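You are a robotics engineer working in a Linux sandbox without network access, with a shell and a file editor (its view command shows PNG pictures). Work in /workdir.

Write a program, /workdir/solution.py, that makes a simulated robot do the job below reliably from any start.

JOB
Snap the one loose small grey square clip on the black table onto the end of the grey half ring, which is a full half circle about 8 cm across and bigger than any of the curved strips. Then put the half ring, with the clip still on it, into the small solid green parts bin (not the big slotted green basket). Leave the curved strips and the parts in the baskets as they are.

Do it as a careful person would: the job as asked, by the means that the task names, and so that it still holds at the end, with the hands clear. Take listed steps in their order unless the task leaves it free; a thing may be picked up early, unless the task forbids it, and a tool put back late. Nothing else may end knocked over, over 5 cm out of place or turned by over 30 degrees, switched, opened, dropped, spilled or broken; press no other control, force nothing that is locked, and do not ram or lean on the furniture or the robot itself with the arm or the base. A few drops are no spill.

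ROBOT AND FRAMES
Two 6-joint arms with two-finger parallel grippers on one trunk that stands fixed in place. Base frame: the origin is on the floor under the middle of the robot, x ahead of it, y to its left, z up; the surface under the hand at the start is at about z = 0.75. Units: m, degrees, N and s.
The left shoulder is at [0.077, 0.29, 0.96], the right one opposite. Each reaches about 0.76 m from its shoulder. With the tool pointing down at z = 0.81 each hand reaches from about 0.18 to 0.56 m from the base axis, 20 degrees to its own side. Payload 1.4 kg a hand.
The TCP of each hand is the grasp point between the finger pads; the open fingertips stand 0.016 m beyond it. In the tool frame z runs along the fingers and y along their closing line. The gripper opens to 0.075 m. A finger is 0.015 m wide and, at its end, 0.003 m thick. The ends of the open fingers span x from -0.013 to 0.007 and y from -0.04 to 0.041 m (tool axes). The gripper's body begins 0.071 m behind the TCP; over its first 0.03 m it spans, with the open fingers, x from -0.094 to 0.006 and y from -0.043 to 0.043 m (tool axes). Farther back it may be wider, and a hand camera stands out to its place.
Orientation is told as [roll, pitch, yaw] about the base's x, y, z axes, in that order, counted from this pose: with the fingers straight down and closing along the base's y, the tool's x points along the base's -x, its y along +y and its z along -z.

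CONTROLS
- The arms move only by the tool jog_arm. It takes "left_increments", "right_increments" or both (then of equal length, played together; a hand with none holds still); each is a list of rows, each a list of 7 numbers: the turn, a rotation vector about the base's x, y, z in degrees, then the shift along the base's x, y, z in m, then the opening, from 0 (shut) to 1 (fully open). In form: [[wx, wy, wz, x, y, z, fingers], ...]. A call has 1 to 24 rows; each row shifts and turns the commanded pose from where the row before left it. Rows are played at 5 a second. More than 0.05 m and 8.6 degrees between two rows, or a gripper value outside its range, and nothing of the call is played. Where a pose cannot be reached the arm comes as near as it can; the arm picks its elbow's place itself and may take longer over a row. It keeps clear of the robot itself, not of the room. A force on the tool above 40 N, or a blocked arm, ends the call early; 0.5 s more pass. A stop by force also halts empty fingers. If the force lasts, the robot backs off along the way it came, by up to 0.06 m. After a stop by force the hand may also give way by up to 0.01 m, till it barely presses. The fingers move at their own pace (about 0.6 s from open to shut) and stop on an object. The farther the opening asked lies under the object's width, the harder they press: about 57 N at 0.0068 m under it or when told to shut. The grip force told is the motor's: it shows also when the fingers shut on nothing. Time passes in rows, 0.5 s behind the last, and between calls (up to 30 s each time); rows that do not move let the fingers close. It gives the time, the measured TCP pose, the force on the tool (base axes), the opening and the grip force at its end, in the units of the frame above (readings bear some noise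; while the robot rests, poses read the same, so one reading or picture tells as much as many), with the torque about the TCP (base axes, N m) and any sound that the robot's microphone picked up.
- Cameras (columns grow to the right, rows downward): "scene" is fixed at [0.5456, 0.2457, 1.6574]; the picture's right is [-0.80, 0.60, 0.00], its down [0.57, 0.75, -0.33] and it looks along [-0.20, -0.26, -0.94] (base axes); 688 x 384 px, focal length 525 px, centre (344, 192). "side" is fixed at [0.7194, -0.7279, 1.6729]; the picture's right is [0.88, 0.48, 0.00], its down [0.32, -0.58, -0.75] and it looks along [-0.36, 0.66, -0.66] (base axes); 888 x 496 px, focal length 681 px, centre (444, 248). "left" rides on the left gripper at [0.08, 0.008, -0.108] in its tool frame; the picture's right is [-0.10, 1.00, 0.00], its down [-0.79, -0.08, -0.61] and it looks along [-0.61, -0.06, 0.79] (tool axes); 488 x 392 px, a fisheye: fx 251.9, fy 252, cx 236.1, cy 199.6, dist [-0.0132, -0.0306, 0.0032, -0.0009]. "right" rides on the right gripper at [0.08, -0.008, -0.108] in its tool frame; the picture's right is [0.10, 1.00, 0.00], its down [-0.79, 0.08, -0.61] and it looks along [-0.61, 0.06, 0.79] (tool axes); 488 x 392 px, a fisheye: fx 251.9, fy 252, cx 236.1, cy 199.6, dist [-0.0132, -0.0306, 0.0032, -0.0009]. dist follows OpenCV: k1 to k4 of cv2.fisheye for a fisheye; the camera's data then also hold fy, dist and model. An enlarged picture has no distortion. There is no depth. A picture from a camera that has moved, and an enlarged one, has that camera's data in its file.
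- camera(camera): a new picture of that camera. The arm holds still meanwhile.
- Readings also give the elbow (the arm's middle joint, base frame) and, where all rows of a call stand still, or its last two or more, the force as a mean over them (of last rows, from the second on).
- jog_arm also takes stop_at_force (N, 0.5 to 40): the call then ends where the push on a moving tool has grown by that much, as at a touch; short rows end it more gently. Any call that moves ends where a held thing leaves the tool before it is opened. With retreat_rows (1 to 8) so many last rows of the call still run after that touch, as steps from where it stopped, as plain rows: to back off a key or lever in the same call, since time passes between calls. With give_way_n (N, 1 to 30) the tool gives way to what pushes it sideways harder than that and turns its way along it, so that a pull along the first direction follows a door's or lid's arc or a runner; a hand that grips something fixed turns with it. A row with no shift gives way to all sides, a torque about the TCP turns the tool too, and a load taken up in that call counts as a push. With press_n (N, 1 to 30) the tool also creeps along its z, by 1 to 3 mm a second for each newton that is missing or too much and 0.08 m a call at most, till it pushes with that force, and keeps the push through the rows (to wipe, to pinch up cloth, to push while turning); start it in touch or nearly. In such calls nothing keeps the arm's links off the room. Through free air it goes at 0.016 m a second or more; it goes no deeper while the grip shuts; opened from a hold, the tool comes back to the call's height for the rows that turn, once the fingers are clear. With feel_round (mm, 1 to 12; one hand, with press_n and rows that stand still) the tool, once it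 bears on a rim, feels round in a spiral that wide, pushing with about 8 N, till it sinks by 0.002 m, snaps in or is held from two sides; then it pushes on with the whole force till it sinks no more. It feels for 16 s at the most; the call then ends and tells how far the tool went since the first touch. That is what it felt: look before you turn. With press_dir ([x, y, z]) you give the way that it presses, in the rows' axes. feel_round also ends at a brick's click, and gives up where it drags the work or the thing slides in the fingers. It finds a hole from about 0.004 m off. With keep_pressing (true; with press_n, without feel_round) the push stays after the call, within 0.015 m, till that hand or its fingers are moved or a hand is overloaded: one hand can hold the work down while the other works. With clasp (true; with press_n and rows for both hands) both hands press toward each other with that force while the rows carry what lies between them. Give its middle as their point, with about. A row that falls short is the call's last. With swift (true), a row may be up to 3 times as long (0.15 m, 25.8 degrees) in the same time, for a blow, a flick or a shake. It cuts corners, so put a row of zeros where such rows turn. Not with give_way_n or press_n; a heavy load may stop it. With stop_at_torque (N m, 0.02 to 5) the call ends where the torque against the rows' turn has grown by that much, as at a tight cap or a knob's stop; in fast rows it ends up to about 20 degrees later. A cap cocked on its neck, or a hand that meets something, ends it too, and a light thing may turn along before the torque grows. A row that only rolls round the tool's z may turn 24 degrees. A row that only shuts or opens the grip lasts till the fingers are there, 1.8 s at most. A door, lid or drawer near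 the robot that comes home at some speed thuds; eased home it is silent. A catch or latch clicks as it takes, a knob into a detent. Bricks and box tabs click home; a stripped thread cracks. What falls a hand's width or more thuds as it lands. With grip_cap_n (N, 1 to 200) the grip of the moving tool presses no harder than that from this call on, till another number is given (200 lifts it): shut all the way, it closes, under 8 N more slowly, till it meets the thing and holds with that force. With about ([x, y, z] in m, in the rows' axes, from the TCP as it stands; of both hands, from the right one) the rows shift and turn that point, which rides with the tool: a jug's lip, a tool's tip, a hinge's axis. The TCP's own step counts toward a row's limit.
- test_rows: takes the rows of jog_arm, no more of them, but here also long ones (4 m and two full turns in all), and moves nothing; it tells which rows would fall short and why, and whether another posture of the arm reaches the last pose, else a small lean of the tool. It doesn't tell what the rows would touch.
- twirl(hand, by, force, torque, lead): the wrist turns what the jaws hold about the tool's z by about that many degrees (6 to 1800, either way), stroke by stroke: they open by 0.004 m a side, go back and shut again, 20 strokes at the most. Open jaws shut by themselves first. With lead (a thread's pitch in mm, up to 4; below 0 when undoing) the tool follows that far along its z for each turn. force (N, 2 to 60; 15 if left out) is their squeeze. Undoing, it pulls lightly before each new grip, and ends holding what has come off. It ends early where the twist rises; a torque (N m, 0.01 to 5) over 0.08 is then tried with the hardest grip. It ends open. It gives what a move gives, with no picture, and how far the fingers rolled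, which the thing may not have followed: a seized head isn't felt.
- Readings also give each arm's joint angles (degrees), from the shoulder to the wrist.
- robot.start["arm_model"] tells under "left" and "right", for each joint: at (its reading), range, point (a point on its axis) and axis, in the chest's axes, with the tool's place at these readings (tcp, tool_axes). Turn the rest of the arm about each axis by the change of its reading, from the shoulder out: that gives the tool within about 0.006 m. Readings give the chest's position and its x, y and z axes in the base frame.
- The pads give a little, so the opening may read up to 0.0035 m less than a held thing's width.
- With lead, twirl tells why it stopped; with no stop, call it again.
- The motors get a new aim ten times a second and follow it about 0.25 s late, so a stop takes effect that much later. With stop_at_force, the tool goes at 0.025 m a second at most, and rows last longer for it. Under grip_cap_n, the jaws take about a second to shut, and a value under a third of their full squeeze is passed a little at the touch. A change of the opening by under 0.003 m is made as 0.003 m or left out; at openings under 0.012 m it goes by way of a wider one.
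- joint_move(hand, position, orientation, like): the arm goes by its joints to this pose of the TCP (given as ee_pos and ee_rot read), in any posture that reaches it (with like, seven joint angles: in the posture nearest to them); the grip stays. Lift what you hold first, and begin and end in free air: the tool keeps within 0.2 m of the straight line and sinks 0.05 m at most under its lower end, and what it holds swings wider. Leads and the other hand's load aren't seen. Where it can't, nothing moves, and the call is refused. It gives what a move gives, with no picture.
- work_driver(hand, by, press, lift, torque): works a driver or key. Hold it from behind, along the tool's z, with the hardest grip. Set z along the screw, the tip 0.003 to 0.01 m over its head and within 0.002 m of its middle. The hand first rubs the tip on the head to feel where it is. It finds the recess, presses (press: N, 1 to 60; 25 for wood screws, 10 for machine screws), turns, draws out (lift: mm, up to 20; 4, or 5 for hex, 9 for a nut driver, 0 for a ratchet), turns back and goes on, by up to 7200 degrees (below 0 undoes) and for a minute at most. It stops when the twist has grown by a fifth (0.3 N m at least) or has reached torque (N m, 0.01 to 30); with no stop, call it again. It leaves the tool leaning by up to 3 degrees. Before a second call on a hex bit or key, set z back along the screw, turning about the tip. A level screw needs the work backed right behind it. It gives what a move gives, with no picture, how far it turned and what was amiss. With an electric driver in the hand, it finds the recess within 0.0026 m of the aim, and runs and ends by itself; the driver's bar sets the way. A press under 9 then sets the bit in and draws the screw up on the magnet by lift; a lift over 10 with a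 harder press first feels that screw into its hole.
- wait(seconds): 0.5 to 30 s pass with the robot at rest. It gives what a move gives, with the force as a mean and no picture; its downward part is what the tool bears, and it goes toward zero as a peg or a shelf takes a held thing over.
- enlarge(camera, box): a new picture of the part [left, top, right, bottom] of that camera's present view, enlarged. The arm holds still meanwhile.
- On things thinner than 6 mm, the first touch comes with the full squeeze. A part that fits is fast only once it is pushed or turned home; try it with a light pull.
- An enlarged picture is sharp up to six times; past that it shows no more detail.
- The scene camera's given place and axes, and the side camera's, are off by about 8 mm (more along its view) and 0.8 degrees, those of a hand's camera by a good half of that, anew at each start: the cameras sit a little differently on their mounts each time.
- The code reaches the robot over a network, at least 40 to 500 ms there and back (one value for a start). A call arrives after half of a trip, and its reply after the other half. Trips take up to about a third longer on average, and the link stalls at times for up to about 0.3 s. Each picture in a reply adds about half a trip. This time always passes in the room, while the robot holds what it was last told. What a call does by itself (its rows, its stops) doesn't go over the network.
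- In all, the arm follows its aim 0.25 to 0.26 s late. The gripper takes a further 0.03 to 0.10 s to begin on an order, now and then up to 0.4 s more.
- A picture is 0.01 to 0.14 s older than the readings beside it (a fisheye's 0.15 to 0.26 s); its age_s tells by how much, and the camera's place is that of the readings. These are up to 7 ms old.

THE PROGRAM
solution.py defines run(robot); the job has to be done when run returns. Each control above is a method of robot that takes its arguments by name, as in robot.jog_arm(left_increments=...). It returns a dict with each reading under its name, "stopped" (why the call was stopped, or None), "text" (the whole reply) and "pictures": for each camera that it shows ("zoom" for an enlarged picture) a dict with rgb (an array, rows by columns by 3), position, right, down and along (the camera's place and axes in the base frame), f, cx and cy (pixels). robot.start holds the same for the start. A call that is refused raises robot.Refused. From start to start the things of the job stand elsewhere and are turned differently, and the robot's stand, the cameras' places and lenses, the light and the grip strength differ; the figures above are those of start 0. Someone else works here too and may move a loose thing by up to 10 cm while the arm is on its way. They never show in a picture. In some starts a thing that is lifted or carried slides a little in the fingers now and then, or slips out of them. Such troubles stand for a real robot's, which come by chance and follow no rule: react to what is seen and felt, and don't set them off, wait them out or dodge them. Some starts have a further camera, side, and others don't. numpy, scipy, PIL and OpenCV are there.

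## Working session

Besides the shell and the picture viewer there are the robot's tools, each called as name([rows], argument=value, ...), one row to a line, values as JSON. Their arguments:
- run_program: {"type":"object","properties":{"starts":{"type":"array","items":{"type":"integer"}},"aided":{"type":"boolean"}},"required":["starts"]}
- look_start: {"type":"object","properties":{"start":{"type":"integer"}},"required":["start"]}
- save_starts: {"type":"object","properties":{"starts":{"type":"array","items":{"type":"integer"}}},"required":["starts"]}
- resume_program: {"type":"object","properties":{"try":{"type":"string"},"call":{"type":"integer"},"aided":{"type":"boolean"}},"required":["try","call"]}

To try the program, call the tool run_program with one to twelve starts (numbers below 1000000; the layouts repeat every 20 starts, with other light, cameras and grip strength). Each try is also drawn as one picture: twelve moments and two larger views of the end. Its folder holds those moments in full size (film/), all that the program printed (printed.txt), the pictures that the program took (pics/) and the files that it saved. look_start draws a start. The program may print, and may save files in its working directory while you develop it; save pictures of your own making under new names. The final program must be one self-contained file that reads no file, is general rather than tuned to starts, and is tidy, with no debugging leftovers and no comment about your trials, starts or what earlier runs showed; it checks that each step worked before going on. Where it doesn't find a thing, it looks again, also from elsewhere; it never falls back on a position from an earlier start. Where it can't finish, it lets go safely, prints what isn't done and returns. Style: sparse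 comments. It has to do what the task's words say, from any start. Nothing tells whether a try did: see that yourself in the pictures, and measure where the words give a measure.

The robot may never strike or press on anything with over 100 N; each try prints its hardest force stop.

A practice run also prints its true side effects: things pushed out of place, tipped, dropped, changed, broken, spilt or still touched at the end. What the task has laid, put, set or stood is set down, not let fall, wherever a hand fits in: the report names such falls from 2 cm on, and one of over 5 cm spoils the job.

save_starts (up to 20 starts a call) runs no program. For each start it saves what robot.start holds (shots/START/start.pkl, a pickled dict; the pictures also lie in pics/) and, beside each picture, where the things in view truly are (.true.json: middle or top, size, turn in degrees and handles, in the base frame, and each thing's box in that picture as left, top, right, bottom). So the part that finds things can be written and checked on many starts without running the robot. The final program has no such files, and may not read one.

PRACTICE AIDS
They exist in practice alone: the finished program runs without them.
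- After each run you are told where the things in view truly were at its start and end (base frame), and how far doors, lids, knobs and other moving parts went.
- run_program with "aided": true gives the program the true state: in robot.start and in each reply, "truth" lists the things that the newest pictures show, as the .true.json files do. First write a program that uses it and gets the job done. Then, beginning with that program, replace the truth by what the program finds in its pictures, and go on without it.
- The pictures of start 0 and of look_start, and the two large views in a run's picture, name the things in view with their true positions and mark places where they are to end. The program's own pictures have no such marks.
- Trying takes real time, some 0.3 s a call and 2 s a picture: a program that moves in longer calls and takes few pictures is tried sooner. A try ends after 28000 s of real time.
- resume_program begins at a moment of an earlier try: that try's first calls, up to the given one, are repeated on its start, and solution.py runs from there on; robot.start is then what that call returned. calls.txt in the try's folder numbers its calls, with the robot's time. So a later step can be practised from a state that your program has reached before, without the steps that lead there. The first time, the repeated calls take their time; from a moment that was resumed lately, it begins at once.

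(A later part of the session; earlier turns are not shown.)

```bash
cd /workdir && cat dev/p2_fit.py dev/dbg.py
```

```text
# ---------------------------------------------------------------- fitting shapes to pictures

class View:
    """An undistorted picture and the camera's frame in whatever frame the fit is made."""

    def __init__(self, picture, T=None):
        self.rgb, self.f = picture['rgb'], picture['f']
        self.centre = np.array([picture['cx'], picture['cy']])
        self.T = camera_frame(picture) if T is None else T
        self.smooth = cv2.GaussianBlur(self.rgb.astype(np.float32), (0, 0), 0.8)
        self.maps = {}

    def pixels(self, P):
        return self.centre + self.f * P[..., :2] / P[..., 2:]

    def outline(self, shape, T, which):
        """Camera coordinates, pixels and edge normals of those of the points that lie in the picture."""
        T = inv(self.T) @ T
        P = apply(T, shape.P[which])
        uv = self.pixels(P)
        d = self.pixels(P + 1e-4 * shape.D[which] @ T[:3, :3].T) - uv
        size = np.linalg.norm(d, axis=1)
        ok = (size > 2.5e-5 * self.f / P[:, 2]) & (uv > 3).all(1) & (uv < np.array(self.rgb.shape[1::-1]) - 4).all(1)
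        return which[ok], P[ok], uv[ok], d[ok, ::-1] * [-1, 1] / size[ok, None]

    def seen(self, shape, T, covered=None):
        eye = self.T[:3, 3]
        which = np.flatnonzero(~shape.hides(shape.P, apply(inv(T), eye)))
        return which if covered is None else which[~covered(apply(T, shape.P[which]), eye)]

    def edges(self, uv, n, reach):
        """Offset along n to the likeliest edge within reach, and how clear that edge is."""
        if not len(uv):
            return np.zeros(0), np.zeros(0)
        k = np.arange(-reach - 1.5, reach + 1.6, 0.5)
        profile = 0
        for aside in (-1.2, 0, 1.2):
            q = (uv[:, None] + k[:, None] * n[:, None] + aside * n[:, None, ::-1] * [1, -1] - 0.5).astype(np.float32)
            profile = profile + cv2.remap(self.smooth, q, None, cv2.INTER_CUBIC, borderMode=cv2.BORDER_REPLICATE) / 3
        g = np.linalg.norm(profile[:, 2:] - profile[:, :-2], axis=2)
        k, a, b, c = k[2:-2], g[:, :-2], g[:, 1:-1], g[:, 2:]
        merit = np.where((b >= a) & (b > c), b / (b + 8), 0) * np.exp(-(k / reach) ** 2)
        best = np.arange(len(uv)), merit.argmax(1)
        a, b, c = a[best], b[best], c[best]
        offset = k[best[1]] + 0.5 * np.clip(0.5 * (a - c) / np.minimum(a - 2 * b + c, -1e-6), -0.5, 0.5)
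        return offset, np.where(merit[best] > 0, b ** 2 / (b ** 2 + 25), 0)

    def edge_maps(self, cell):
        """Edge strength in twelve directions, pooled over cells of that many pixels."""
        if cell not in self.maps:
            gx, gy = (cv2.Sobel(self.smooth, cv2.CV_32F, dx, 1 - dx) / 8 for dx in (1, 0))
            xx, xy, yy = (gx * gx).sum(2), (gx * gy).sum(2), (gy * gy).sum(2)
            whole, maps = xx + yy, []
            for a in np.arange(12) * np.pi / 12:
                c, s = np.float32(np.cos(a)), np.float32(np.sin(a))
                part = (c * c * xx + 2 * c * s * xy + s * s * yy) / (whole + 1e-3)
                strength = cv2.dilate(whole / (whole + 25) * part ** 4, np.ones((cell, cell)))
                maps.append(cv2.GaussianBlur(strength[cell // 2::cell, cell // 2::cell], (0, 0), 0.5))
            self.maps[cell] = np.array(maps)
        return self.maps[cell]

    def slide(self, shape, T, which, reach, cell):
        """Slide a pose across the view, up to reach metres, to where its outline matches best."""
        _, P, uv, n = self.outline(shape, T, which)
        if len(P) < 8:
            return 0.0, T
        depth = P[:, 2].mean()
        r = int(reach * self.f / depth / cell) + 1
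        maps = self.edge_maps(cell)
        bins = np.round(np.arctan2(n[:, 1], n[:, 0]) / np.pi * 12).astype(int) % 12
        total = np.zeros((2 * r + 1, 2 * r + 1), np.float32)
        for b, (u, v) in zip(bins, (uv // cell).astype(int)):
            u0, v0 = max(u - r, 0), max(v - r, 0)
            part = maps[b, v0:v + r + 1, u0:u + r + 1]
            total[v0 - v + r:v0 - v + r + part.shape[0], u0 - u + r:u0 - u + r + part.shape[1]] += part
        v, u = np.unravel_index(total.argmax(), total.shape)
        move = np.array([u - r, v - r, 0]) * cell * depth / self.f
        return total.max() / len(which), shift(self.T[:3, :3] @ move) @ T

    def measure(self, shape, T, which, reach):
        """Edge offsets, their weights, and the points and gradients (in the fit's frame) they belong to."""
        _, P, uv, n = self.outline(shape, T, which)
        g = self.f / P[:, 2:] * np.c_[n, -(n * P[:, :2]).sum(1) / P[:, 2]]
        return (*self.edges(uv, n, reach), apply(self.T, P), g @ self.T[:3, :3].T)


def camera_frame(picture):
    return frame(axes(picture['right'], picture['down'], picture['along']), picture['position'])


def jacobian(T, P, g):
    g = g @ T[:3, :3]
    return np.c_[g, np.cross(apply(inv(T), P), g)]


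def solve(J, offset, weight, reach, damping):
    d = np.zeros(J.shape[1])
    for _ in range(4):
        w = weight / (1 + ((offset - J @ d) / (0.25 * reach)) ** 2)
        d = np.linalg.solve(J.T @ (J * w[:, None]) + np.diag(damping), J.T @ (w * offset))
    return d, weight * np.exp(-(offset - J @ d) ** 2)


FREE = [2e5] * 3 + [2e2] * 3


def refine(view, shape, T, which, reaches):
    for reach in reaches:
        offset, weight, P, g = view.measure(shape, T, which, reach)
        d, good = solve(jacobian(T, P, g), offset, weight, reach, FREE)
        T = T @ step(d)
    return good.sum() / max(len(good), 0.6 * len(which), 1), T


def top(found, n):
    return sorted(found, key=lambda item: -item[0])[:n]


def best(found):
    return top(found, 1)[0]


def locate(view, shape, guesses, reach, degrees, depth, covered=None, tries=60):
    """Best pose near the guesses, and the share of its outline that the picture confirms."""
    def jitter(T, scale):
        middle = apply(T, shape.P.mean(0))
        ray = middle - view.T[:3, 3]
        d = np.r_[ray / norm(ray) * RNG.uniform(-depth, depth), np.radians(RNG.uniform(-1, 1, 3) * degrees)]
        return shift(middle) @ step(d * scale) @ shift(-middle) @ T

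    near = 8 * norm(guesses[0][:3, 3] - view.T[:3, 3]) / view.f
    results, final = [], []
    for guess in guesses:
        which = view.seen(shape, guess, covered)
        few = RNG.permutation(which)[:140]
        found = [view.slide(shape, jitter(guess, k > 0), few, reach, 4) for k in range(tries)]
        found = [view.slide(shape, jitter(T, 0.4 * (k > 0)), few, near, 2)
                 for _, T in top(found, 5) for k in range(max(1, tries // 6))]
        results.append(best([refine(view, shape, T, which, (5, 4, 3, 2)) for _, T in top(found, 6)]))
    for _, T in top(results, 4):
        which = view.seen(shape, T, covered)
        score, T = refine(view, shape, T, which, (3, 2, 2))
        for _ in range(min(8, tries // 4)):
            start = view.slide(shape, jitter(T, 0.3), RNG.permutation(which)[:140], near, 2)[1]
            score, T = best([(score, T), refine(view, shape, start, which, (6, 4, 3, 2, 2))])
        final.append(refine(view, shape, T, view.seen(shape, T, covered), (2, 2)))
    dbg_fit(view, shape, best(final), covered, [round(s, 2) for s, _ in final])  # dbg
    return best(final)


# ---------------------------------------------------------------- spotting things on the table

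def from_above(view, image, middle, height, cell, n):
    """A picture as seen from straight above on a level plane: rows run along y, columns along x."""
    x, y = np.meshgrid(*[(np.arange(2 * n + 1) - n) * cell + m for m in middle])
    P = apply(inv(view.T), np.stack([x, y, np.full_like(x, TABLE + height)], -1))
    uv = np.where(P[..., 2:] > 0.01, view.pixels(P) - 0.5, -9).astype(np.float32)
    return cv2.remap(image, uv, None, cv2.INTER_LINEAR)


def peaks(layers, cell, count, apart):
    """Best places (from the maps' middle) and headings of a pattern: layers of a map, points and a weight."""
    n = len(layers[0][0]) // 2
    r = int(max(np.linalg.norm(P, axis=1).max() for _, P, _ in layers) / cell) + 2
    scores = []
    for heading in range(0, 360, 10):
        total = 0
        for image, P, weight in layers:
            kernel = np.zeros((2 * r + 1, 2 * r + 1), np.float32)
            u, v = np.round(P @ turn(EZ, heading)[:2, :2].T / cell).astype(int).T + r
            np.add.at(kernel, (v, u), weight / len(P))
            total = total + cv2.filter2D(image, -1, kernel, borderType=cv2.BORDER_CONSTANT)
        scores.append(total)
    headings, scores = np.argmax(scores, 0) * 10, np.max(scores, 0)
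    found = []
    for _ in range(count):
        v, u = np.unravel_index(scores.argmax(), scores.shape)
        found.append((scores[v, u], np.array([u - n, v - n]) * cell, headings[v, u]))
        cv2.circle(scores, (int(u), int(v)), int(apart / cell), -9, -1)
    return found


def paleness(view, middle, n, size):
    """Top view, a cell to the millimetre, of what is under size cells wide and paler or greyer than its ground."""
    low, high = view.smooth.min(2), view.smooth.max(2)
    whole = np.dstack([low, high - low, np.ones_like(low)])
    low, colour, inside = np.moveaxis(from_above(view, whole, middle, 0.004, MM, n), 2, 0)
    disc = cv2.getStructuringElement(cv2.MORPH_ELLIPSE, (size, size))
    paler = cv2.morphologyEx(np.where(inside > 0.99, low, 255), cv2.MORPH_TOPHAT, disc)
    greyer = cv2.morphologyEx(colour, cv2.MORPH_BLACKHAT, disc) * (low > 90) * (colour < 45)
    return (np.clip(np.maximum(paler, greyer) / 70, 0, 1) * (inside > 0.99)).astype(np.float32)


def rectangle(x, y, hole=(0, 0)):
    P = np.mgrid[-x:x + 0.1:2, -y:y + 0.1:2].reshape(2, -1).T
    return P[(np.abs(P) >= hole).any(1)] * MM


def spot_clip(view, middle, n):
    pale = paleness(view, middle, n, 25)
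    found = peaks([(pale, rectangle(6, 6), 1), (pale, rectangle(18, 18, (12, 12)), -2.5)], MM, 3, 0.02)
    return [(score, [frame(turn(EZ, heading), [*(middle + xy), TABLE + 0.0022])]) for score, xy, heading in found]


def spot_ring(view, middle, n):
    pale = paleness(view, middle, n, 13)
    arc = np.linspace(-1.7, 1.7, 40)
    arc = np.c_[np.cos(arc), np.sin(arc)]
    layers = [(cv2.dilate(pale, np.ones((5, 5))), arc * RADIUS, 1),
              (pale, np.vstack([arc * (RADIUS + 0.011), arc * (RADIUS - 0.011)]), -1.5)]
    lying = frame(turn(EZ, -10) @ turn(EX, -90)) @ shift([-STRAIGHT, 0, RADIUS])
    return [(score, [frame(turn(EZ, heading), [*(middle + xy), TABLE + HALF_WIDTH]) @ mirrored(lying, s)
                     for s in (1, -1)]) for score, xy, heading in peaks(layers, MM, 2, 0.03)]


def spot_bin(view, middle, n):
    r, g, b = np.moveaxis(view.smooth, 2, 0)
    green = ((g > 1.1 * r + 4) & (g > 1.15 * b + 4)).astype(np.float32)
    floor, rim = (from_above(view, green, middle, height, 3 * MM, n // 3) for height in (0.002, 0.075))
    layers = [(floor, rectangle(46, 76), 0.5), (rim, rectangle(52, 80), 0.7), (rim, rectangle(66, 96, (56, 86)), -0.5)]
    return [(score, [frame(turn(EZ, heading + end), [*(middle + xy), TABLE]) for end in (0, 180)])
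            for score, xy, heading in peaks(layers, 3 * MM, 2, 0.08)]
import pickle, time, os, sys
from PIL import Image
np.set_printoptions(precision=2, suppress=True, linewidth=200)
DBG = {'n': 0, 'calls': 0, 'clock': 0, 'save': True}
def dbg(*a):
    print('[%d %.0f]' % (DBG['calls'], DBG['clock']), *[round(float(x), 3) if isinstance(x, (float, np.floating)) else x for x in a], file=open('log.txt', 'a') if DBG['save'] else sys.stdout)
def dbg_call(name, arguments, reply):
    DBG['calls'] += 1; DBG['clock'] = reply.get('clock', DBG['clock'])
    if reply.get('stopped'): dbg('STOPPED', name, reply['stopped'])
    known = ('left_', 'right_', 'chest', 'clock', 'left joints', 'right joints')
    if name != 'enlarge':
        for line in reply['text'].split('\n'):
            if line and not line.startswith(known) and not line.startswith('picture'): dbg('TEXT', line[:300])
def dbg_draw(view, items, scale=2):
    im = cv2.resize(view.rgb, None, fx=scale, fy=scale, interpolation=cv2.INTER_CUBIC)
    for (shape, T, which), col in zip(items, [(255, 0, 0), (0, 255, 0), (0, 100, 255)]):
        for u, v in view.outline(shape, T, which)[2]:
            cv2.circle(im, (int((u*scale-.5)*16), int((v*scale-.5)*16)), 14, col, -1, cv2.LINE_AA, 4)
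    return im
def dbg_save(im, tag):
    DBG['n'] += 1; DBG['last'] = im
    if DBG['save']: Image.fromarray(im).save('f%03d_c%03d_%s.jpg' % (DBG['n'], DBG['calls'], tag), quality=88)
def dbg_fit(view, shape, best, covered, scores):
    tag = 'clip' if shape is CLIP else 'ring' if shape is RING else 'other'
    im = dbg_draw(view, [(shape, best[1], view.seen(shape, best[1], covered))])
    cv2.putText(im, str([float(s) for s in scores]), (5, 50), 0, 0.8, (255, 255, 0), 2)
    dbg_save(im, tag)
def dbg_pose(T):
    return '%s mm %s deg' % (T[:3, 3]/MM, np.degrees(rotvec(T[:3, :3])))
def dbg_gap(A, B):
    d = gap(A, B); return '%s mm %s deg' % (d[:3]/MM, np.degrees(d[3:]))


def dbg_pair(pair, views, scores, A, X, B):
    s = pair.sightings(views, A, X, B)
    ims = [dbg_draw(views[k], [x[1:] for x in s[2*k:2*k+2]]) for k in (0, 1)]
    uv = views[1].pixels(apply(inv(views[1].T) @ B @ inv(X), np.zeros(3))) * 2
    u, v = np.clip(uv.astype(int), 160, 976 - 160)
    raw = cv2.resize(views[1].rgb, None, fx=2, fy=2, interpolation=cv2.INTER_CUBIC)
    side = np.vstack([cv2.resize(i[v-160:v+160, u-160:u+160], (488, 488)) for i in (ims[1], raw)])
    dbg_save(np.hstack([ims[0], side]), 'pair')
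    dbg('pair', scores, 'X', dbg_pose(X))
def dbg_state(job, pair=None):
    if not DBG['save']: return
    d = dict(arms={k: dict(mount=a.mount, holds=a.holds, grip=a.grip, part=a.part and a.part.name) for k, a in job.arms.items()},
             things={n: {k: v for k, v in vars(getattr(job, n)).items() if k != 'cell'} for n in ('clip', 'ring', 'bin')},
             job={k: v for k, v in vars(job).items() if isinstance(v, (bool, int, float, np.ndarray))}, fix=pair.fix if pair else None, snaps=job.cell.snaps)
    pickle.dump(d, open('state%d.pkl' % DBG['calls'], 'wb'))
    if not os.path.exists('lenses.pkl'): pickle.dump(job.cell.lenses, open('lenses.pkl', 'wb'))
def dbg_load(robot, path):
    DBG['calls'] = int(path.split('state')[1][:-4])
    s = pickle.load(open('/workdir/runs/' + path, 'rb'))
    robot.start['pictures'] = pickle.load(open('/workdir/runs/' + os.path.dirname(path) + '/lenses.pkl', 'rb'))
    job = Job(robot); vars(job).update(s['job']); job.calibrated = set(job.arms.values()); job.cell.snaps = s['snaps']
    for n, v in s['things'].items(): vars(getattr(job, n)).update(v)
    for k, v in s['arms'].items():
        vars(job.arms[k]).update(v); job.arms[k].part = v['part'] and getattr(job, v['part'])
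    pair = None
    if s['fix'] is not None:
        pair = Pair(job.ring.arm, job.clip.arm); pair.fix = s['fix']
    return job, pair
def dbg_dump(pair, views):
    if DBG['save']: pickle.dump(dict(views=[(dict(rgb=v.rgb, f=v.f, cx=v.centre[0], cy=v.centre[1]), v.T) for v in views], A=pair.clip_arm.holds, B=pair.ring_arm.holds, X=pair.tip,
        oa=pair.clip_arm.opening, ob=pair.ring_arm.opening, read=pair.read()), open('views%03d.pkl' % DBG['calls'], 'wb'))
class FakeArm:
    def __init__(s, holds, opening): s.holds, s.opening = holds, opening
    def covers(s, P, eye): return behind_fingers(P, eye, s.opening)
def dbg_replay(path):
    d = pickle.load(open(path, 'rb'))
    pair = Pair(FakeArm(d['B'], d['ob']), FakeArm(d['A'], d['oa']))
    pair.read = lambda: d['read']; pair.fix = d['A'] @ d['X'] @ inv(d['B']) @ inv(d['read'])
    pair.views = lambda *a: [View(*v) for v in d['views']]
    return pair
```

```bash
cd /workdir && cat dev/p3_arm.py
```

```text
# ---------------------------------------------------------------- the arms

JOINTS = [0, 1, 3, 4, 5, 6]
STIFFNESS = np.array([80, 80, 80, 10, 10, 10.0])
WIDEST = 0.075
FINGERTIP = 0.016
CLEAR = TABLE + 0.115


class Cell:
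    """The robot's calls and its latest readings."""

    def __init__(self, robot):
        self.robot, self.now = robot, dict(robot.start)
        self.lenses = dict(robot.start['pictures'])
        self.snaps = 0
        self.call('wait', seconds=0.5)
        self.arms = {side: Arm(self, side) for side in (1, -1)}

    def call(self, name, **arguments):
        try:
            reply = getattr(self.robot, name)(**arguments)
        except self.robot.Refused as refusal:
            raise Trouble(f'{name} was refused: {refusal}')
        self.now.update(reply)
        self.snaps += any('heard' in line and 'snap' in line for line in reply['text'].splitlines())
        dbg_call(name, arguments, reply)  # dbg
        return reply

    def play(self, rows):
        """Play rows of (shift, turn in radians; base axes) for one arm or both. Tells why they stopped."""
        stopped = None
        for i in range(0, max(map(len, rows.values())), 24):
            stopped = self.call('jog_arm', **{
                f'{arm.name}_increments': [[*map(float, np.degrees(m[3:])), *map(float, m[:3]), float(arm.grip)]
                                           for m in moves[i:i + 24]] for arm, moves in rows.items()})['stopped']
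            if stopped:
                break
        for arm in self.arms.values():
            if arm.part and not arm.part.fits(arm.opening):
                arm.lose('slipped out of the fingers')
        return stopped

    def zoom(self, camera, P, margin=0.0):
        """An enlarged picture that shows the points P, given in that camera's frame."""
        lens = self.lenses[camera]
        r = np.maximum(np.linalg.norm(P[:, :2], axis=1), 1e-9)
        angle = np.arctan2(r, P[:, 2])
        bent = angle * np.polyval(np.r_[lens['dist'][::-1], 1], np.minimum(angle, 1.3) ** 2)
        uv = P[:, :2] * (bent / r)[:, None] * lens['f'] + [lens['cx'], lens['cy']]
        size = np.array(lens['rgb'].shape[1::-1])
        uv = np.clip(uv, 0, size)
        half = np.ptp(uv, axis=0).max() / 2 + margin * lens['f'] / norm(P.mean(0))
        half = min(max(half, size.max() / 12), size.min() / 2)
        middle = np.clip((uv.min(0) + uv.max(0)) / 2, half, size - half)
        corners = np.r_[np.floor(middle - half + 1e-6), np.floor(middle + half)]
        return self.call('enlarge', camera=camera, box=[int(c) for c in corners])['pictures']['zoom']


class Arm:
    """One arm; side is 1 for the left. If it holds a part, holds is that part's pose in the tool frame."""

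    def __init__(self, cell, side):
        self.cell, self.side, self.name = cell, side, 'left' if side > 0 else 'right'
        model, chest = cell.robot.start['arm_model'][self.name], np.array(cell.now['chest position'])
        self.rest, self.limits = np.radians(model['at'])[JOINTS], np.radians(model['range'])[JOINTS]
        self.points, self.axes = np.array(model['point'])[JOINTS] + chest, np.array(model['axis'])[JOINTS]
        self.home = frame(axes(*model['tool_axes']), model['tcp'] + chest)
        self.mount = inv(self.pose) @ camera_frame(cell.lenses[self.name])
        self.grip = min(1.0, self.opening / WIDEST)
        self.part = self.holds = None

    def read(self, name):
        return self.cell.now[f'{self.name}_{name}']

    @property
    def pose(self):
        return frame(Rotation.from_euler('xyz', self.read('ee_rot'), degrees=True).as_matrix() @ DOWN,
                     self.read('ee_pos'))

    @property
    def opening(self):
        return self.read('opening')

    @property
    def joints(self):
        return np.radians(self.read('joint angles'))[JOINTS]

    def forward(self, q):
        T, points, directions = np.eye(4), [], []
        for point, axis, angle in zip(self.points, self.axes, q - self.rest):
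            points.append(apply(T, point))
            directions.append(T[:3, :3] @ axis)
            R = rot(axis * angle)
            T = T @ frame(R, point - R @ point)
        T = T @ self.home
        return T, np.c_[np.cross(directions, T[:3, 3] - points), directions].T

    def inverse(self, T):
        """Joint angles for a tool pose and their least distance from a limit, in degrees (below 0: out of reach)."""
        weights = np.array([1, 1, 1, 0.2, 0.2, 0.2])
        for roll in (0, -100, 100):
            q = np.radians([25, 25, 100, 40, 90, roll])
            for _ in range(30):
                here, J = self.forward(q)
                e = np.r_[T[:3, 3] - here[:3, 3], rotvec(T[:3, :3] @ here[:3, :3].T)] * weights
                J = J * weights[:, None]
                d = np.linalg.solve(J.T @ J + 1e-5 * np.eye(6), J.T @ e)
                q = q + d * min(1, 0.4 / max(np.abs(d).max(), 1e-9))
                if norm(e) < 1e-4:
                    q = (q + np.pi) % (2 * np.pi) - np.pi
                    margin = np.degrees(min((q - self.limits[:, 0]).min(), (self.limits[:, 1] - q).min()))
                    if margin > -65:
                        return q, margin
                    break
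        return q, -180.0

    def margin(self, T, *heights):
        least = 180
        for height in heights or (0,):
            least = min(least, self.inverse(shift(EZ * height) @ T)[1]) if least > 0 else least
        return least

    def outward(self, p, degrees):
        """The turn that makes fingers at p point away from the shoulder by that much."""
        across = np.cross(p - self.points[0], EZ)
        return turn(across / norm(across), degrees)

    def leaned(self, T):
        """The pose, leaning as far as it must to be within reach."""
        poses = [frame(self.outward(T[:3, 3], lean) @ T[:3, :3], T[:3, 3]) for lean in range(0, 46, 5)]
        return next((pose for pose in poses if self.margin(pose) > 3), T)

    def play(self, moves):
        stopped = self.cell.play({self: moves})
        if stopped:
            raise Trouble(f'the {self.name} arm was stopped: {stopped}')

    def jog(self, p=(0, 0, 0), w=(0, 0, 0), pace=0.02, rest=0):
        n = int(max(norm(p) / pace, np.degrees(norm(w)) / 6)) + 1
        self.play([np.r_[p, w] / n] * n + [np.zeros(6)] * rest)

    def miss(self, T):
        return difference(self.pose, T)

    def move(self, T, pace=0.02):
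        """Go straight to a pose near by."""
        self.jog(*np.split(self.miss(T), 2), pace)

    def swing(self, T):
        """Go to a pose by turning all joints evenly."""
        q0, (q1, margin) = self.joints, self.inverse(T)
        if margin < -8:
            raise Trouble(f'a pose is out of the {self.name} arm\'s reach')
        q1 = np.clip(q1, *self.limits.T)
        way = [self.forward(q0 + (q1 - q0) * t)[0] for t in np.linspace(0, 1, 21)]
        steps = np.abs([difference(a, b) for a, b in zip(way, way[1:])])
        n = int(20 * np.linalg.norm(steps / ([0.03] * 3 + [0.13] * 3), axis=1).max()) + 1
        way = [self.forward(q0 + (q1 - q0) * t)[0] for t in np.linspace(0, 1, n + 1)]
        lowest = min(way[0][2, 3], way[-1][2, 3])
        for pose in way:
            pose[2, 3] = max(pose[2, 3], lowest)
        self.play([difference(a, b) for a, b in zip(way, way[1:])])

    def rise(self):
        T = self.pose
        if T[2, 3] < CLEAR - 0.01:
            T[2, 3] = CLEAR
            self.move(self.leaned(T))

    def travel(self, T):
        """Go to a pose by way of a height that clears what stands on the table."""
        miss = self.miss(T)
        if norm(miss[:2]) > 0.04 or norm(miss[3:]) > 0.4:
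            self.rise()
            self.swing(self.leaned(shift(EZ * max(CLEAR - T[2, 3], 0)) @ T))
        self.settle(T, 4 * MM, 2)

    def settle(self, T, within=1.2 * MM, times=4):
        for _ in range(times):
            miss = self.miss(T)
            if norm(miss[:3]) < within and norm(miss[3:]) < 12 * within:
                break
            self.move(T)

    def touch_down(self, height):
        """Sink by about that much, and on until what is below stops the hand."""
        levels = [self.pose[2, 3]]
        self.jog(-EZ * height, pace=0.004)
        for _ in range(8):
            levels.append(self.pose[2, 3])
            if levels[0] - levels[-1] > height + 0.008 or len(levels) > 3 and levels[-3] - levels[-1] < 1.2 * MM:
                break
            self.jog(-EZ * 0.0025)
        dbg('touch', height / MM, (levels[0] - np.array(levels[1:])) / MM)  # dbg

    def set_grip(self, opening):
        self.grip = min(1.0, opening / WIDEST)
        self.jog(rest=4)

    def let_go(self, opening):
        self.part = self.holds = None
        self.set_grip(opening)

    def lose(self, how):
        part = self.part
        part.where, part.near = None, (self.pose @ self.holds)[:2, 3]
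        self.part = self.holds = None
        raise Trouble(f'the {part.name} {how}')

    def look(self, P, margin=0.0):
        """An enlarged view of points given in the tool frame; fits in it are in the tool frame too."""
        return View(self.cell.zoom(self.name, apply(inv(self.mount), P), margin), self.mount)

    def covers(self, P, eye):
        return behind_fingers(P, eye, self.opening)

    def find(self, shape, guesses, reach, degrees, depth, tries):
        """Look for a shape near poses in the tool frame."""
        view = self.look(np.vstack([apply(T, shape.P) for T in guesses]), reach)
        return locate(view, shape, guesses, reach, degrees, depth, self.covers, tries)

    def calibrate(self):
        """Find where the camera really sits from the fingers' outline."""
        self.set_grip(0.03)
        fingers = finger_shape(self.opening)
        view = self.look(fingers.P, 0.008)
        ray, which = self.mount[:3, 3] / norm(self.mount[:3, 3]), np.arange(len(fingers.P))
        starts = [view.slide(fingers, frame(turn(ray, roll), ray * depth), which, 0.015, 2)[1]
                  for depth in np.linspace(-0.018, 0.018, 13) for roll in (-1.5, 0, 1.5)]
        score, T = best([refine(view, fingers, T, which, (5, 4, 3, 3, 2, 2, 2)) for T in starts])
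        dbg('calibrate', self.name, score, dbg_pose(T))  # dbg
        if score > 0.55 and norm(rotvec(T[:3, :3])) < 0.05:
            self.mount = inv(T) @ self.mount
            return True
        return False

    def pressing(self, forces, point):
        """Rows that bend the soft joints just so that the hand bears these forces at a point, one by one."""
        q, J = self.joints, self.forward(self.joints)[1]
        lever = point - self.pose[:3, 3]
        way = [self.forward(q + J.T @ np.r_[force, np.cross(lever, force)] / STIFFNESS)[0] for force in forces]
        return [difference(a, b) for a, b in zip(way, way[1:])]
```

```bash
cd /workdir && cat dev/p4_pair.py
```

```text
# ---------------------------------------------------------------- both parts in the hands

WAIT = 9 * MM
PITCH = turn(EY, 2)


def aim(x):
    """The tip's way in: it rises from the clip's open side, between the walls, to the slatted plate."""
    return np.array([x, 0, 0.4 * (6.18 * MM - x) - 0.9 * MM])


class Pair:
    """Tracks the ring's tip in the clip's frame with both hand cameras."""

    def __init__(self, ring_arm, clip_arm):
        self.ring_arm, self.clip_arm = ring_arm, clip_arm
        self.fix = np.eye(4)

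    def read(self):
        return inv(self.clip_arm.pose) @ self.ring_arm.pose

    @property
    def tip(self):
        return inv(self.clip_arm.holds) @ self.fix @ self.read() @ self.ring_arm.holds

    def hand_for(self, tip):
        """The ring hand's pose that brings the tip there."""
        return self.clip_arm.pose @ inv(self.fix) @ self.clip_arm.holds @ tip @ inv(self.ring_arm.holds)

    def views(self, margin):
        A, B, X = self.clip_arm.holds, self.ring_arm.holds, self.tip
        strip = ring_line(np.linspace(0, LENGTH, 8))[0]
        views = (self.clip_arm.look(np.vstack([apply(A, CLIP.P), apply(A @ X, strip)]), margin),
                 self.ring_arm.look(np.vstack([apply(B, RING.P), apply(B @ inv(X), CLIP.P)]), margin))
        dbg_dump(self, views)  # dbg
        return views

    def cover(self, clip, ring, other):
        """What covers a part in a view where clip and ring have these poses."""
        parts = [(self.clip_arm.covers, clip @ inv(self.clip_arm.holds)),
                 (self.ring_arm.covers, ring @ inv(self.ring_arm.holds)),
                 (other.hides, clip if other is CLIP else ring)]
        return lambda P, eye: np.any([f(apply(inv(T), P), apply(inv(T), eye)) for f, T in parts], 0)

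    def sightings(self, views, A, X, B):
        return [(view, shape, T, view.seen(shape, T, self.cover(clip, ring, other)))
                for view, clip, ring in ((views[0], A, A @ X), (views[1], B @ inv(X), B))
                for shape, T, other in ((CLIP, clip, RING), (RING, ring, CLIP))]

    def refine(self, views, A, X, B, reaches):
        which = [s[3] for s in self.sightings(views, A, X, B)]
        for reach in reaches:
            found = [view.measure(shape, T, w, reach) for view, shape, T, w in
                     zip(np.repeat(views, 2), (CLIP, RING) * 2, (A, A @ X, B @ inv(X), B), which)]
            links = [(A, None, None), (A, A @ X, None), (None, B, B), (None, None, B)]
            J = np.vstack([np.hstack([np.zeros((len(P), 6)) if T is None else jacobian(T, P, g) for T in link])
                           for link, (_, _, P, g) in zip(links, found)])
            ends = np.cumsum([len(f[0]) for f in found])
            J[ends[1]:ends[2], 6:12] *= -1
            d, good = solve(J, np.concatenate([f[0] for f in found]), np.concatenate([f[1] for f in found]),
                            reach, FREE * 3)
            A, X, B = A @ step(d[:6]), X @ step(d[6:12]), B @ step(d[12:])
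        return np.array([g.sum() / max(len(g), 30) for g in np.split(good, ends[:-1])]), A, X, B

    def track(self, views, A, X, B, reach):
        found = [self.refine(views, A, X, B, (5, 4, 3, 2, 2))]
        rows, sums = 1e-3 * np.eye(3), np.zeros(3)
        for (view, shape, T, which), sign in zip(self.sightings(views, A, X, B)[1:3], (1, -1)):
            ring = A @ X if sign > 0 else B
            moved = view.slide(shape, T, which, reach, 2)[1]
            ray = apply(inv(ring), view.T[:3, 3])
            across = np.eye(3) - np.outer(ray, ray) / (ray @ ray)
            rows, sums = rows + across, sums + sign * across @ ring[:3, :3].T @ (moved - T)[:3, 3]
        found.append(self.refine(views, A, X @ shift(np.linalg.solve(rows, sums)), B, (6, 5, 4, 3, 2, 2)))
        scores, A, X, B = self.refine(views, *max(found, key=lambda f: f[0].sum())[1:], (3, 2, 2))
        dbg_pair(self, views, scores, A, X, B)  # dbg
        if (scores < [0.45, 0.55, 0.2, 0.45]).any():
            return False
        self.clip_arm.holds, self.ring_arm.holds = A, B
        self.fix = A @ X @ inv(B) @ inv(self.read())
        return True

    def find(self):
        """A sighting from scratch, for when the arms' readings may be far off or a part has slid."""
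        for arm in (self.clip_arm, self.ring_arm):
            arm.part.inspect()
        views = self.views(0.015)
        A, X, B = self.clip_arm.holds, self.tip, self.ring_arm.holds
        ring = locate(views[0], RING, [A @ X], 0.025, 9, 0.015, self.cover(A, A @ X, CLIP), 180)[1]
        return self.track(views, A, inv(A) @ ring, B, 0.008)

    def look(self):
        return self.track(self.views(0.005), self.clip_arm.holds, self.tip, self.ring_arm.holds, 0.004)

    def see(self):
        if not self.look() and not self.find():
            raise Trouble('the ring\'s tip and the clip cannot be made out')
        return self.tip[:3, 3]

    def line_up(self):
        """Bring the tip in front of the mouth."""
        for place in ([0.032, 0, 0.008], [0.034, 0.004, 0.012], [0.04, -0.004, 0.004]):
            self.ring_arm.settle(self.hand_for(shift(place)))
            if self.find():
                break
        else:
            raise Trouble('the ring cannot be made out in front of the clip')
        for x in (0.022, 0.014):
            self.ring_arm.settle(self.hand_for(frame(PITCH, aim(x))))
            self.see()

    def stroke(self, change, w=np.zeros(3), length=0.02):
        """Draw back and come in again; long strokes repeat far better than small steps."""
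        arm, C = self.ring_arm, (self.clip_arm.pose @ self.clip_arm.holds)[:3, :3]
        forth = C @ (aim(0) - aim(length))
        back = np.r_[C @ change - forth - np.cross(C @ w, arm.pose[:3, :3] @ arm.holds[:3, 3]), C @ w]
        arm.play([back / 2] * 2 + [np.zeros(6)] + [np.r_[forth / 5, 0, 0, 0]] * 5)
        return self.see()

    def enter(self):
        """Put the tip into the mouth: aim with strokes that end short of it, then make a longer one."""
        aside, unspent, waits = -0.5 * MM * self.ring_arm.side * self.clip_arm.part.face, np.zeros(3), 0
        for _ in range(45):
            error = aim(WAIT) + EY * aside - self.tip[:3, 3]
            w = rotvec(PITCH @ self.tip[:3, :3].T)
            w *= norm(w) > 0.025
            slack = (1 + waits / 4) * np.array([2.0, 0.3, 0.8]) * MM
            if unspent.any():
                self.stroke(unspent)
                unspent = np.zeros(3)
            elif (np.abs(error) > slack).any() or norm(w) > 0.04:
                self.stroke(error * np.where(np.abs(error) > 2 * slack, 0.9, 0.6), 0.8 * w)
                waits += 1
            else:
                onward = aim(0.001) - aim(WAIT)
                x, y, z = self.stroke(onward + 0.5 * error) / MM
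                dbg('attempt', x, y, z, 'error', error / MM, 'aside', aside / MM)  # dbg
                if x < 5 and abs(y) < 0.7 and abs(z) < 1:
                    return
                change = np.clip(-0.5 * y * MM, -0.3 * MM, 0.3 * MM)
                aside, unspent, waits = aside + change, EY * change - onward, 0
        raise Trouble('the tip does not go into the clip')

    def slide_home(self):
        arm = self.ring_arm
        for _ in range(7):
            x, _, z = self.tip[:3, 3]
            if x < -2 * MM:
                return
            C = (self.clip_arm.pose @ self.clip_arm.holds)[:3, :3]
            w = -0.7 * C @ rotvec(self.tip[:3, :3]) * (x < 2 * MM)
            lift = EZ * MM * (x > 2 * MM and z < -0.1 * MM)
            arm.jog(C @ (lift - EX * np.clip(x + 4 * MM, 3 * MM, 6 * MM))
                    - np.cross(w, arm.pose[:3, :3] @ arm.holds[:3, 3]), w, 0.003)
            self.see()
        raise Trouble('the tip sticks in the clip')

    def press(self, forces):
        """Push the parts together along the channel with these forces in turn; below 0 pulls."""
        clip, ring = self.clip_arm.pose @ self.clip_arm.holds, self.ring_arm.pose @ self.ring_arm.holds
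        along_ring = (ring @ inv(self.tip))[:3, 0]
        return self.ring_arm.cell.play({
            self.clip_arm: self.clip_arm.pressing(np.outer(forces, clip[:3, 0]), apply(clip, self.tip[:3, 3])),
            self.ring_arm: self.ring_arm.pressing(np.outer(forces, -along_ring), ring[:3, 3])})

    def snap(self):
        cell = self.ring_arm.cell
        before = cell.snaps
        self.slide_home()
        for peak in (16, 22, 28, 34, 39):
            if cell.snaps > before:
                break
            stopped = self.press([0, 2, 4, 6, *np.linspace(6, peak, 6)[1:], *np.linspace(peak, 0, 7)[1:]])
            dbg('press', peak, cell.snaps)  # dbg
            if stopped or self.see()[0] > MM:
                raise Trouble('the parts sprang apart')
        self.press([0, -1.5, -3, -3, -3, -1.5, 0])
        if self.see()[0] > 0.5 * MM or cell.snaps == before:
            raise Trouble('the clip is not fast on the ring')
```

```bash
cd /workdir && cat dev/p5_job.py
```

```text
# ---------------------------------------------------------------- the things

SPOTS = np.array([(x, y) for x in (0.4, 0.28, 0.5) for y in (0, -0.17, 0.17, -0.34, 0.34)])
SEATED = shift([4.8 * MM, 0, 0])


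class Thing:
    """Something to be found; where is its pose on the table, near a hint for the next search."""

    def __init__(self, cell, near):
        self.cell, self.where, self.near = cell, None, np.array(near)

    def variants(self, T):
        """Poses that look much like this one."""
        return [T]

    def examine(self, arm, guesses):
        return arm.find(self.shape, guesses, 0.015, 7, 0.02, 40)

    def sight(self, arm, reach, degrees, tries):
        """Look at it again where it is thought to be."""
        score, T = arm.find(self.shape, [inv(arm.pose) @ self.where], reach, degrees, reach * 0.6, tries)
        dbg('sight', self.name, score, dbg_gap(self.where, arm.pose @ T))  # dbg
        if score < self.sure:
            self.where, self.near = None, self.where[:2, 3]
            raise Trouble(f'the {self.name} is no longer where it was')
        self.where = arm.pose @ T


class Bin(Thing):
    name, shape, spot, likely, sure = 'bin', BIN, staticmethod(spot_bin), 0.55, 0.5

    def examine(self, arm, guesses):
        return arm.find(BIN, guesses, 0.035, 9, 0.03, 120)


class Part(Thing):
    @property
    def arm(self):
        return next((arm for arm in self.cell.arms.values() if arm.part is self), None)

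    @property
    def face(self):
        """1 if the side that is called up is the one toward the hand, else -1."""
        return int(np.sign((-self.arm.holds if self.arm else self.where)[2, :3] @ self.up))

    def fits(self, opening):
        return self.widths[0] < opening < self.widths[1]

    def inspect(self):
        """See how it sits in the fingers."""
        arm = self.arm
        for reach, degrees, tries in ((0.003, 3, 18), (0.012, 25, 300)):
            score, T = arm.find(self.shape, [arm.holds], reach, degrees, reach / 2, tries)
            dbg('held', self.name, score, dbg_gap(arm.holds, T))  # dbg
            if score > self.sure:
                arm.holds = T
                return
        raise Trouble(f'the {self.name} cannot be made out in the fingers')

    def well_held(self):
        tip = shift(EZ * FINGERTIP)
        miss = gap(inv(self.grasps(self.face)[0]) @ tip, inv(self.arm.holds) @ tip)
        return norm(miss[:2]) < self.leeway and abs(miss[2]) < 0.006 and norm(miss[3:]) < 0.33


class Clip(Part):
    name, shape, spot, likely, sure = 'clip', CLIP, staticmethod(spot_clip), 0.35, 0.5
    up, opening, widths, leeway, handy = EZ, 0.03, (0.0105, 0.0165), 0.006, 1

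    def grasps(self, face):
        """Its poses in the tool frame; the handy ones, which suit the joining, come first."""
        return [frame(turn(EZ, a) @ np.diag([1, -face, -face]), [1.5 * MM, 0, FINGERTIP - 2.2 * MM]) for a in (0, 90)]

    def variants(self, T):
        return [T] + [T @ frame(turn(axis, 180)) for axis in (EX, EY, EZ)]

    def examine(self, arm, guesses):
        view = arm.look(guesses[0][None, :3, 3], 0.025)
        turned = [guesses[0] @ frame(turn(EZ, a) @ turn(EX, b)) for a in range(0, 180, 15) for b in (0, 180)]
        T = locate(view, CLIP, turned, 0.008, 7, 0.015, arm.covers, 6)[1]
        return locate(view, CLIP, self.variants(T), 0.001, 3, 0.008, arm.covers, 18)


class Ring(Part):
    name, shape, spot, likely, sure = 'ring', RING, staticmethod(spot_ring), 0.55, 0.5
    up, opening, widths, leeway, handy = -EY, 0.02, (0.0007, 0.006), 0.01, 2

    def grasps(self, face):
        """Its poses in the tool frame; the handy ones, which suit the joining, come first."""
        places = zip(*ring_line(STRAIGHT + RADIUS * np.radians([65, 59, 100, 135, 30])))
        return [mirrored(inv(frame(axes(t, -n, EY), c - EY * (FINGERTIP - HALF_WIDTH))), face) for c, t, n in places]


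def hand_points(opening):
    """Corners of the fingers, the gripper's body and its camera, in the tool frame."""
    levels = [(16, -8, 3), (0, -14, 7), (-11, -22, 9), (-30, -37, 17), (-52, -55, 26), (-71, -94, 43)]
    P = [(x, s * (y + (z > -70) * opening / 2 / MM), z) for z, back, y in levels for x in (back, 7) for s in (1, -1)]
    return np.array(P + [(105, 25, -90), (105, -25, -90)]) * MM


# ---------------------------------------------------------------- the job

class Job:
    def __init__(self, robot):
        self.cell = cell = Cell(robot)
        self.arms = cell.arms
        self.clip, self.ring, self.bin = Clip(cell, (0.4, -0.17)), Ring(cell, (0.4, 0)), Bin(cell, (0.46, 0.2))
        self.calibrated, self.joined, self.placed = set(), False, False

    def make_room(self, arm, spot):
        """Move the other arm aside, unless it is far enough from a spot already."""
        other = self.arms[-arm.side]
        y = np.clip(other.side * spot[1] + 0.26, 0.12, 0.45)
        if other.side * other.pose[1, 3] < y - 0.03 or other.pose[0, 3] > 0.4:
            other.travel(frame(DOWN, [0.29, other.side * y, CLEAR + 0.02]))

    def watch(self, arm, spot):
        """A wide view of the table round a spot, in the base frame."""
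        self.make_room(arm, spot)
        if not arm.part:
            arm.grip = 1.0
        arm.travel(arm.leaned(frame(DOWN, [spot[0], spot[1], TABLE + 0.17])))
        if arm not in self.calibrated and not arm.part:
            self.calibrated |= {arm} if arm.calibrate() else set()
            arm.set_grip(WIDEST)
        around = [(spot[0] + x, spot[1] + y, TABLE) for x in (-0.1, 0.15) for y in (-0.13, 0.13)]
        view = arm.look(apply(inv(arm.pose), around))
        view.T = arm.pose @ view.T
        return view

    def search(self, thing):
        spots = sorted(SPOTS, key=lambda spot: norm(spot - thing.near))
        for spot in [np.clip(thing.near, (0.26, -0.34), (0.48, 0.34))] + spots:
            arm = max(self.arms.values(), key=lambda arm: arm.side * (spot[1] + 0.01)
                      + (-0.12 if thing is not self.bin else 0.3) * bool(arm.part))
            view = self.watch(arm, spot)
            dbg_save(view.rgb, 'wide')  # dbg
            for likeness, guesses in thing.spot(view, spot + (0.03, 0), 190):
                if likeness < thing.likely:
                    break
                score, T = thing.examine(arm, [inv(arm.pose) @ guess for guess in guesses])
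                T = arm.pose @ T
                dbg('search', thing.name, likeness, score, dbg_pose(T))  # dbg
                if score > thing.sure and abs(T[2, 3] - TABLE) < 0.045:
                    eye, level = view.T[:3, 3], guesses[0][2, 3]
                    T[:3, 3] = eye + (T[:3, 3] - eye) * (level - eye[2]) / (T[2, 3] - eye[2])
                    thing.where = T
                    return
        raise Lost(f'the {thing.name} cannot be found')

    def choose_grasp(self, part, wanted):
        """A handy grasp by the wanted arm, or else any grasp by a free one."""
        grasps, tip = part.grasps(part.face), shift(EZ * FINGERTIP)
        others = [tip @ frame(turn(EY, lean) @ turn(EZ, spin)) @ inv(tip) @ grasp
                  for lean in (0, 15, -15, 30, -30) for grasp in grasps for spin in (0, 180)]
        options = [(wanted, grasp, least) for least in (7, 0) for grasp in grasps[:part.handy]]
        options += [(arm, grasp, 6) for grasp in others for arm in (wanted, self.arms[-wanted.side])]
        for arm, grasp, least in options:
            if arm.margin(part.where @ inv(grasp), 0, 0.04) > least:
                return arm, grasp
        raise Lost(f'the {part.name} lies out of reach')

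    def pick(self, part, wanted):
        arm, grasp = self.choose_grasp(part, wanted)
        if arm.part:
            return self.lay_down(arm.part, arm)
        self.make_room(arm, part.where[:2, 3])
        arm.grip = part.opening / WIDEST
        arm.travel(shift(EZ * 0.04) @ part.where @ inv(grasp))
        if arm not in self.calibrated and arm.calibrate():
            self.calibrated.add(arm)
            arm.set_grip(part.opening)
        part.sight(arm, 0.022, 8, 80)
        for height in (0.02, 0.012, 0.012, 0.012):
            arm.settle(shift(EZ * height) @ part.where @ inv(grasp))
            part.sight(arm, 0.005, 3, 18)
            miss = arm.miss(part.where @ inv(grasp))
            if height < 0.015 and norm(miss[:2]) < 1.5 * MM:
                break
        arm.touch_down(-miss[2])
        part.sight(arm, 0.005, 3, 18)
        dbg('at', dbg_gap(grasp, inv(arm.pose) @ part.where))  # dbg
        part.near, part.where = part.where[:2, 3], None
        arm.set_grip(0)
        if not part.fits(arm.opening):
            raise Trouble(f'the fingers missed the {part.name}')
        arm.part, arm.holds = part, grasp
        arm.jog(EZ * 0.03, pace=0.01)
        part.inspect()

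    def lay_down(self, part, wanted):
        """Put a part on a free spot, turned so that the wanted arm gets a handy grasp on it."""
        arm, grasp = part.arm, part.grasps(part.face)[0]
        self.make_room(arm, (0.33, 0))
        part.inspect()
        taken = [thing.where[:2, 3] for thing in (self.clip, self.ring, self.bin) if thing.where is not None]
        spots = [(0.33, 0), (0.31, -0.08), (0.31, 0.08)]
        spot = max(spots, key=lambda spot: min([0.11] + [norm(p - spot) for p in taken]))
        poses = [frame(turn(EZ, yaw) @ DOWN, [*spot, TABLE + FINGERTIP]) @ grasp for yaw in range(0, 360, 15)]
        where = max(poses, key=lambda T: min(arm.margin(T @ inv(arm.holds)), wanted.margin(T @ inv(grasp))))
        self.make_room(arm, spot)
        arm.travel(shift(EZ * 0.02) @ where @ inv(arm.holds))
        arm.touch_down(0.02)
        part.near, part.where = np.array(spot), None
        arm.let_go(part.opening)
        arm.rise()

    def take_both(self):
        """One step toward having each part in its hand; tells if they are."""
        parts = self.ring, self.clip
        for part in parts[::-1]:
            if not part.arm and part.where is None:
                self.search(part)
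        side = self.ring.face * self.clip.face
        wanted = {self.ring: self.arms[side], self.clip: self.arms[-side]}
        for part in parts:
            if part.arm and not (part.arm is wanted[part] and part.well_held()):
                return self.lay_down(part, wanted[part])
        for part in parts:
            if not part.arm:
                return self.pick(part, wanted[part])
        return True

    def join(self):
        ring_arm, clip_arm = self.ring.arm, self.clip.arm
        side, pair = ring_arm.side, Pair(ring_arm, clip_arm)
        place = mirrored(frame(turn(EX, 55) @ DOWN, [0.34, -0.04, TABLE + 0.08]), side)
        self.make_room(clip_arm, place[:2, 3] - (0, 0.12 * side))
        clip_arm.travel(place @ self.clip.grasps(self.clip.face)[0] @ inv(clip_arm.holds))
        ring_arm.swing(shift([0, 0.04 * side, 0.02]) @ pair.hand_for(shift([0.04, 0, 0])))
        dbg_state(self, pair)  # dbg
        try:
            pair.line_up()
            dbg_state(self, pair)  # dbg
            pair.enter()
            dbg_state(self, pair)  # dbg
            pair.snap()
        except Trouble:
            self.part_hands(pair)
            raise
        self.joined = True
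        clip_arm.let_go(self.clip.opening)
        clip_arm.jog(-0.05 * clip_arm.pose[:3, 2])
        clip_arm.rise()

    def part_hands(self, pair):
        ring_arm, clip_arm = pair.ring_arm, pair.clip_arm
        ring_arm.jog(0.035 * clip_arm.pose[:3, 0], pace=0.007)
        for arm in (ring_arm, clip_arm):
            arm.jog(-0.04 * arm.pose[:3, 2])

    def placing(self, arm):
        """The hand's pose in the bin's frame that sets the ring on its floor, well clear of the walls."""
        B, level = self.bin.where, DOWN @ self.ring.grasps(self.ring.face)[0][:3, :3] @ arm.holds[:3, :3].T
        heading = turn(EZ, np.degrees(np.arctan2(B[1, 0], B[0, 0])))
        upright = frame(heading, [*B[:2, 3], TABLE])
        load = apply(arm.holds, np.vstack([RING.P[::5], apply(SEATED, CLIP.P[::20])]))
        points, options = np.vstack([load, hand_points(0.012)]), []
        for yaw, lean in itertools.product(range(0, 360, 10), range(0, 46, 5)):
            R = heading.T @ arm.outward(B[:3, 3], lean) @ turn(EZ, yaw) @ level
            P = points @ R.T
            z = 0.003 - P[:, 2].min()
            inside = P[P[:, 2] + z < 0.08, :2]
            room = ([0.047, 0.073] - np.ptp(inside, axis=0) / 2).min()
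            xy = (0, -0.004) - (inside.min(0) + inside.max(0)) / 2
            options.append((min(room, 0.012) - lean * 0.25 * MM + 0.1 * room, room, frame(R, [*xy, z])))
        for _, room, T in top(options, len(options)):
            if room > 0.002 and arm.margin(upright @ T, 0, 0.09) > 7:
                dbg('placing', room / MM, dbg_pose(upright @ T @ frame(DOWN)))  # dbg
                return T
        return None

    def deliver(self):
        ring, bin_, arm = self.ring, self.bin, self.ring.arm
        if bin_.where is None:
            self.search(bin_)
        ring.inspect()
        inside = self.placing(arm)
        if inside is None:
            other = self.arms[-arm.side]
            if other.side * bin_.where[1, 3] < 0:
                raise Lost('the bin stands out of reach')
            return self.lay_down(ring, other)
        self.make_room(arm, bin_.where[:2, 3])
        arm.travel(shift(EZ * 0.095) @ bin_.where @ inside)
        bin_.sight(arm, 0.03, 8, 120)
        for height in (0.088, 0.088, 0.088, 0.04, 0.04):
            miss = arm.miss(bin_.where @ inside)
            if norm(miss[:2]) > 2.5 * MM or norm(miss[3:]) > 0.05 or -miss[2] > height + 0.01:
                arm.settle(shift(EZ * height) @ bin_.where @ inside, 2 * MM)
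                bin_.sight(arm, 0.008, 3, 30)
        ring.inspect()
        arm.settle(bin_.where @ inside, 2 * MM, 2)
        ring.where = arm.pose @ arm.holds
        arm.let_go(0.012)
        arm.jog(EZ * 0.1, pace=0.012)
        self.placed = True
        self.confirm(arm)

    def confirm(self, arm):
        arm.set_grip(0.05)
        ring = self.ring
        up = ring.where[:3, :3] @ ring.up * ring.face
        middle = shift(apply(ring.where, RING.P.mean(0)))
        ring.where = middle @ frame(rot(np.cross(up, self.bin.where[:3, 2]))) @ inv(middle) @ ring.where
        ring.sight(arm, 0.015, 9, 120)
        score, T = arm.find(CLIP, [inv(arm.pose) @ self.ring.where @ SEATED], 0.004, 3, 0.004, 18)
        dbg('confirm', score, dbg_pose(inv(self.ring.where) @ arm.pose @ T), dbg_pose(inv(self.bin.where) @ self.ring.where))  # dbg

    def recover(self):
        """Get empty hands up and open."""
        for arm in self.arms.values():
            if not arm.part and arm.opening < 0.018:
                arm.set_grip(0.02)
            arm.rise()

    def advance(self):
        if not self.joined:
            if self.take_both():
                self.join()
        elif self.ring.arm:
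            self.deliver()
        else:
            if self.ring.where is None:
                self.search(self.ring)
            self.pick(self.ring, self.arms[1])

    def finish(self):
        for arm in self.arms.values():
            if arm.part:
                self.lay_down(arm.part, arm)
        for arm in self.arms.values():
            arm.travel(frame(DOWN, [0.3, 0.25 * arm.side, TABLE + 0.2]))


def run(robot):
    job = Job(robot)
    work(job)


def work(job):
    upset = False
    for _ in range(40):
        try:
            if upset:
                upset = False
                job.recover()
            job.advance()
            dbg_state(job)  # dbg
        except Lost as trouble:
            print(f'Giving up: {trouble}.')
            break
        except Trouble as trouble:
            print(f'Trying again: {trouble}.')
            dbg('TROUBLE', trouble)  # dbg
            upset = True
        if job.placed:
            break
    job.finish()
    print('Done.' if job.placed else 'Not done.')
```

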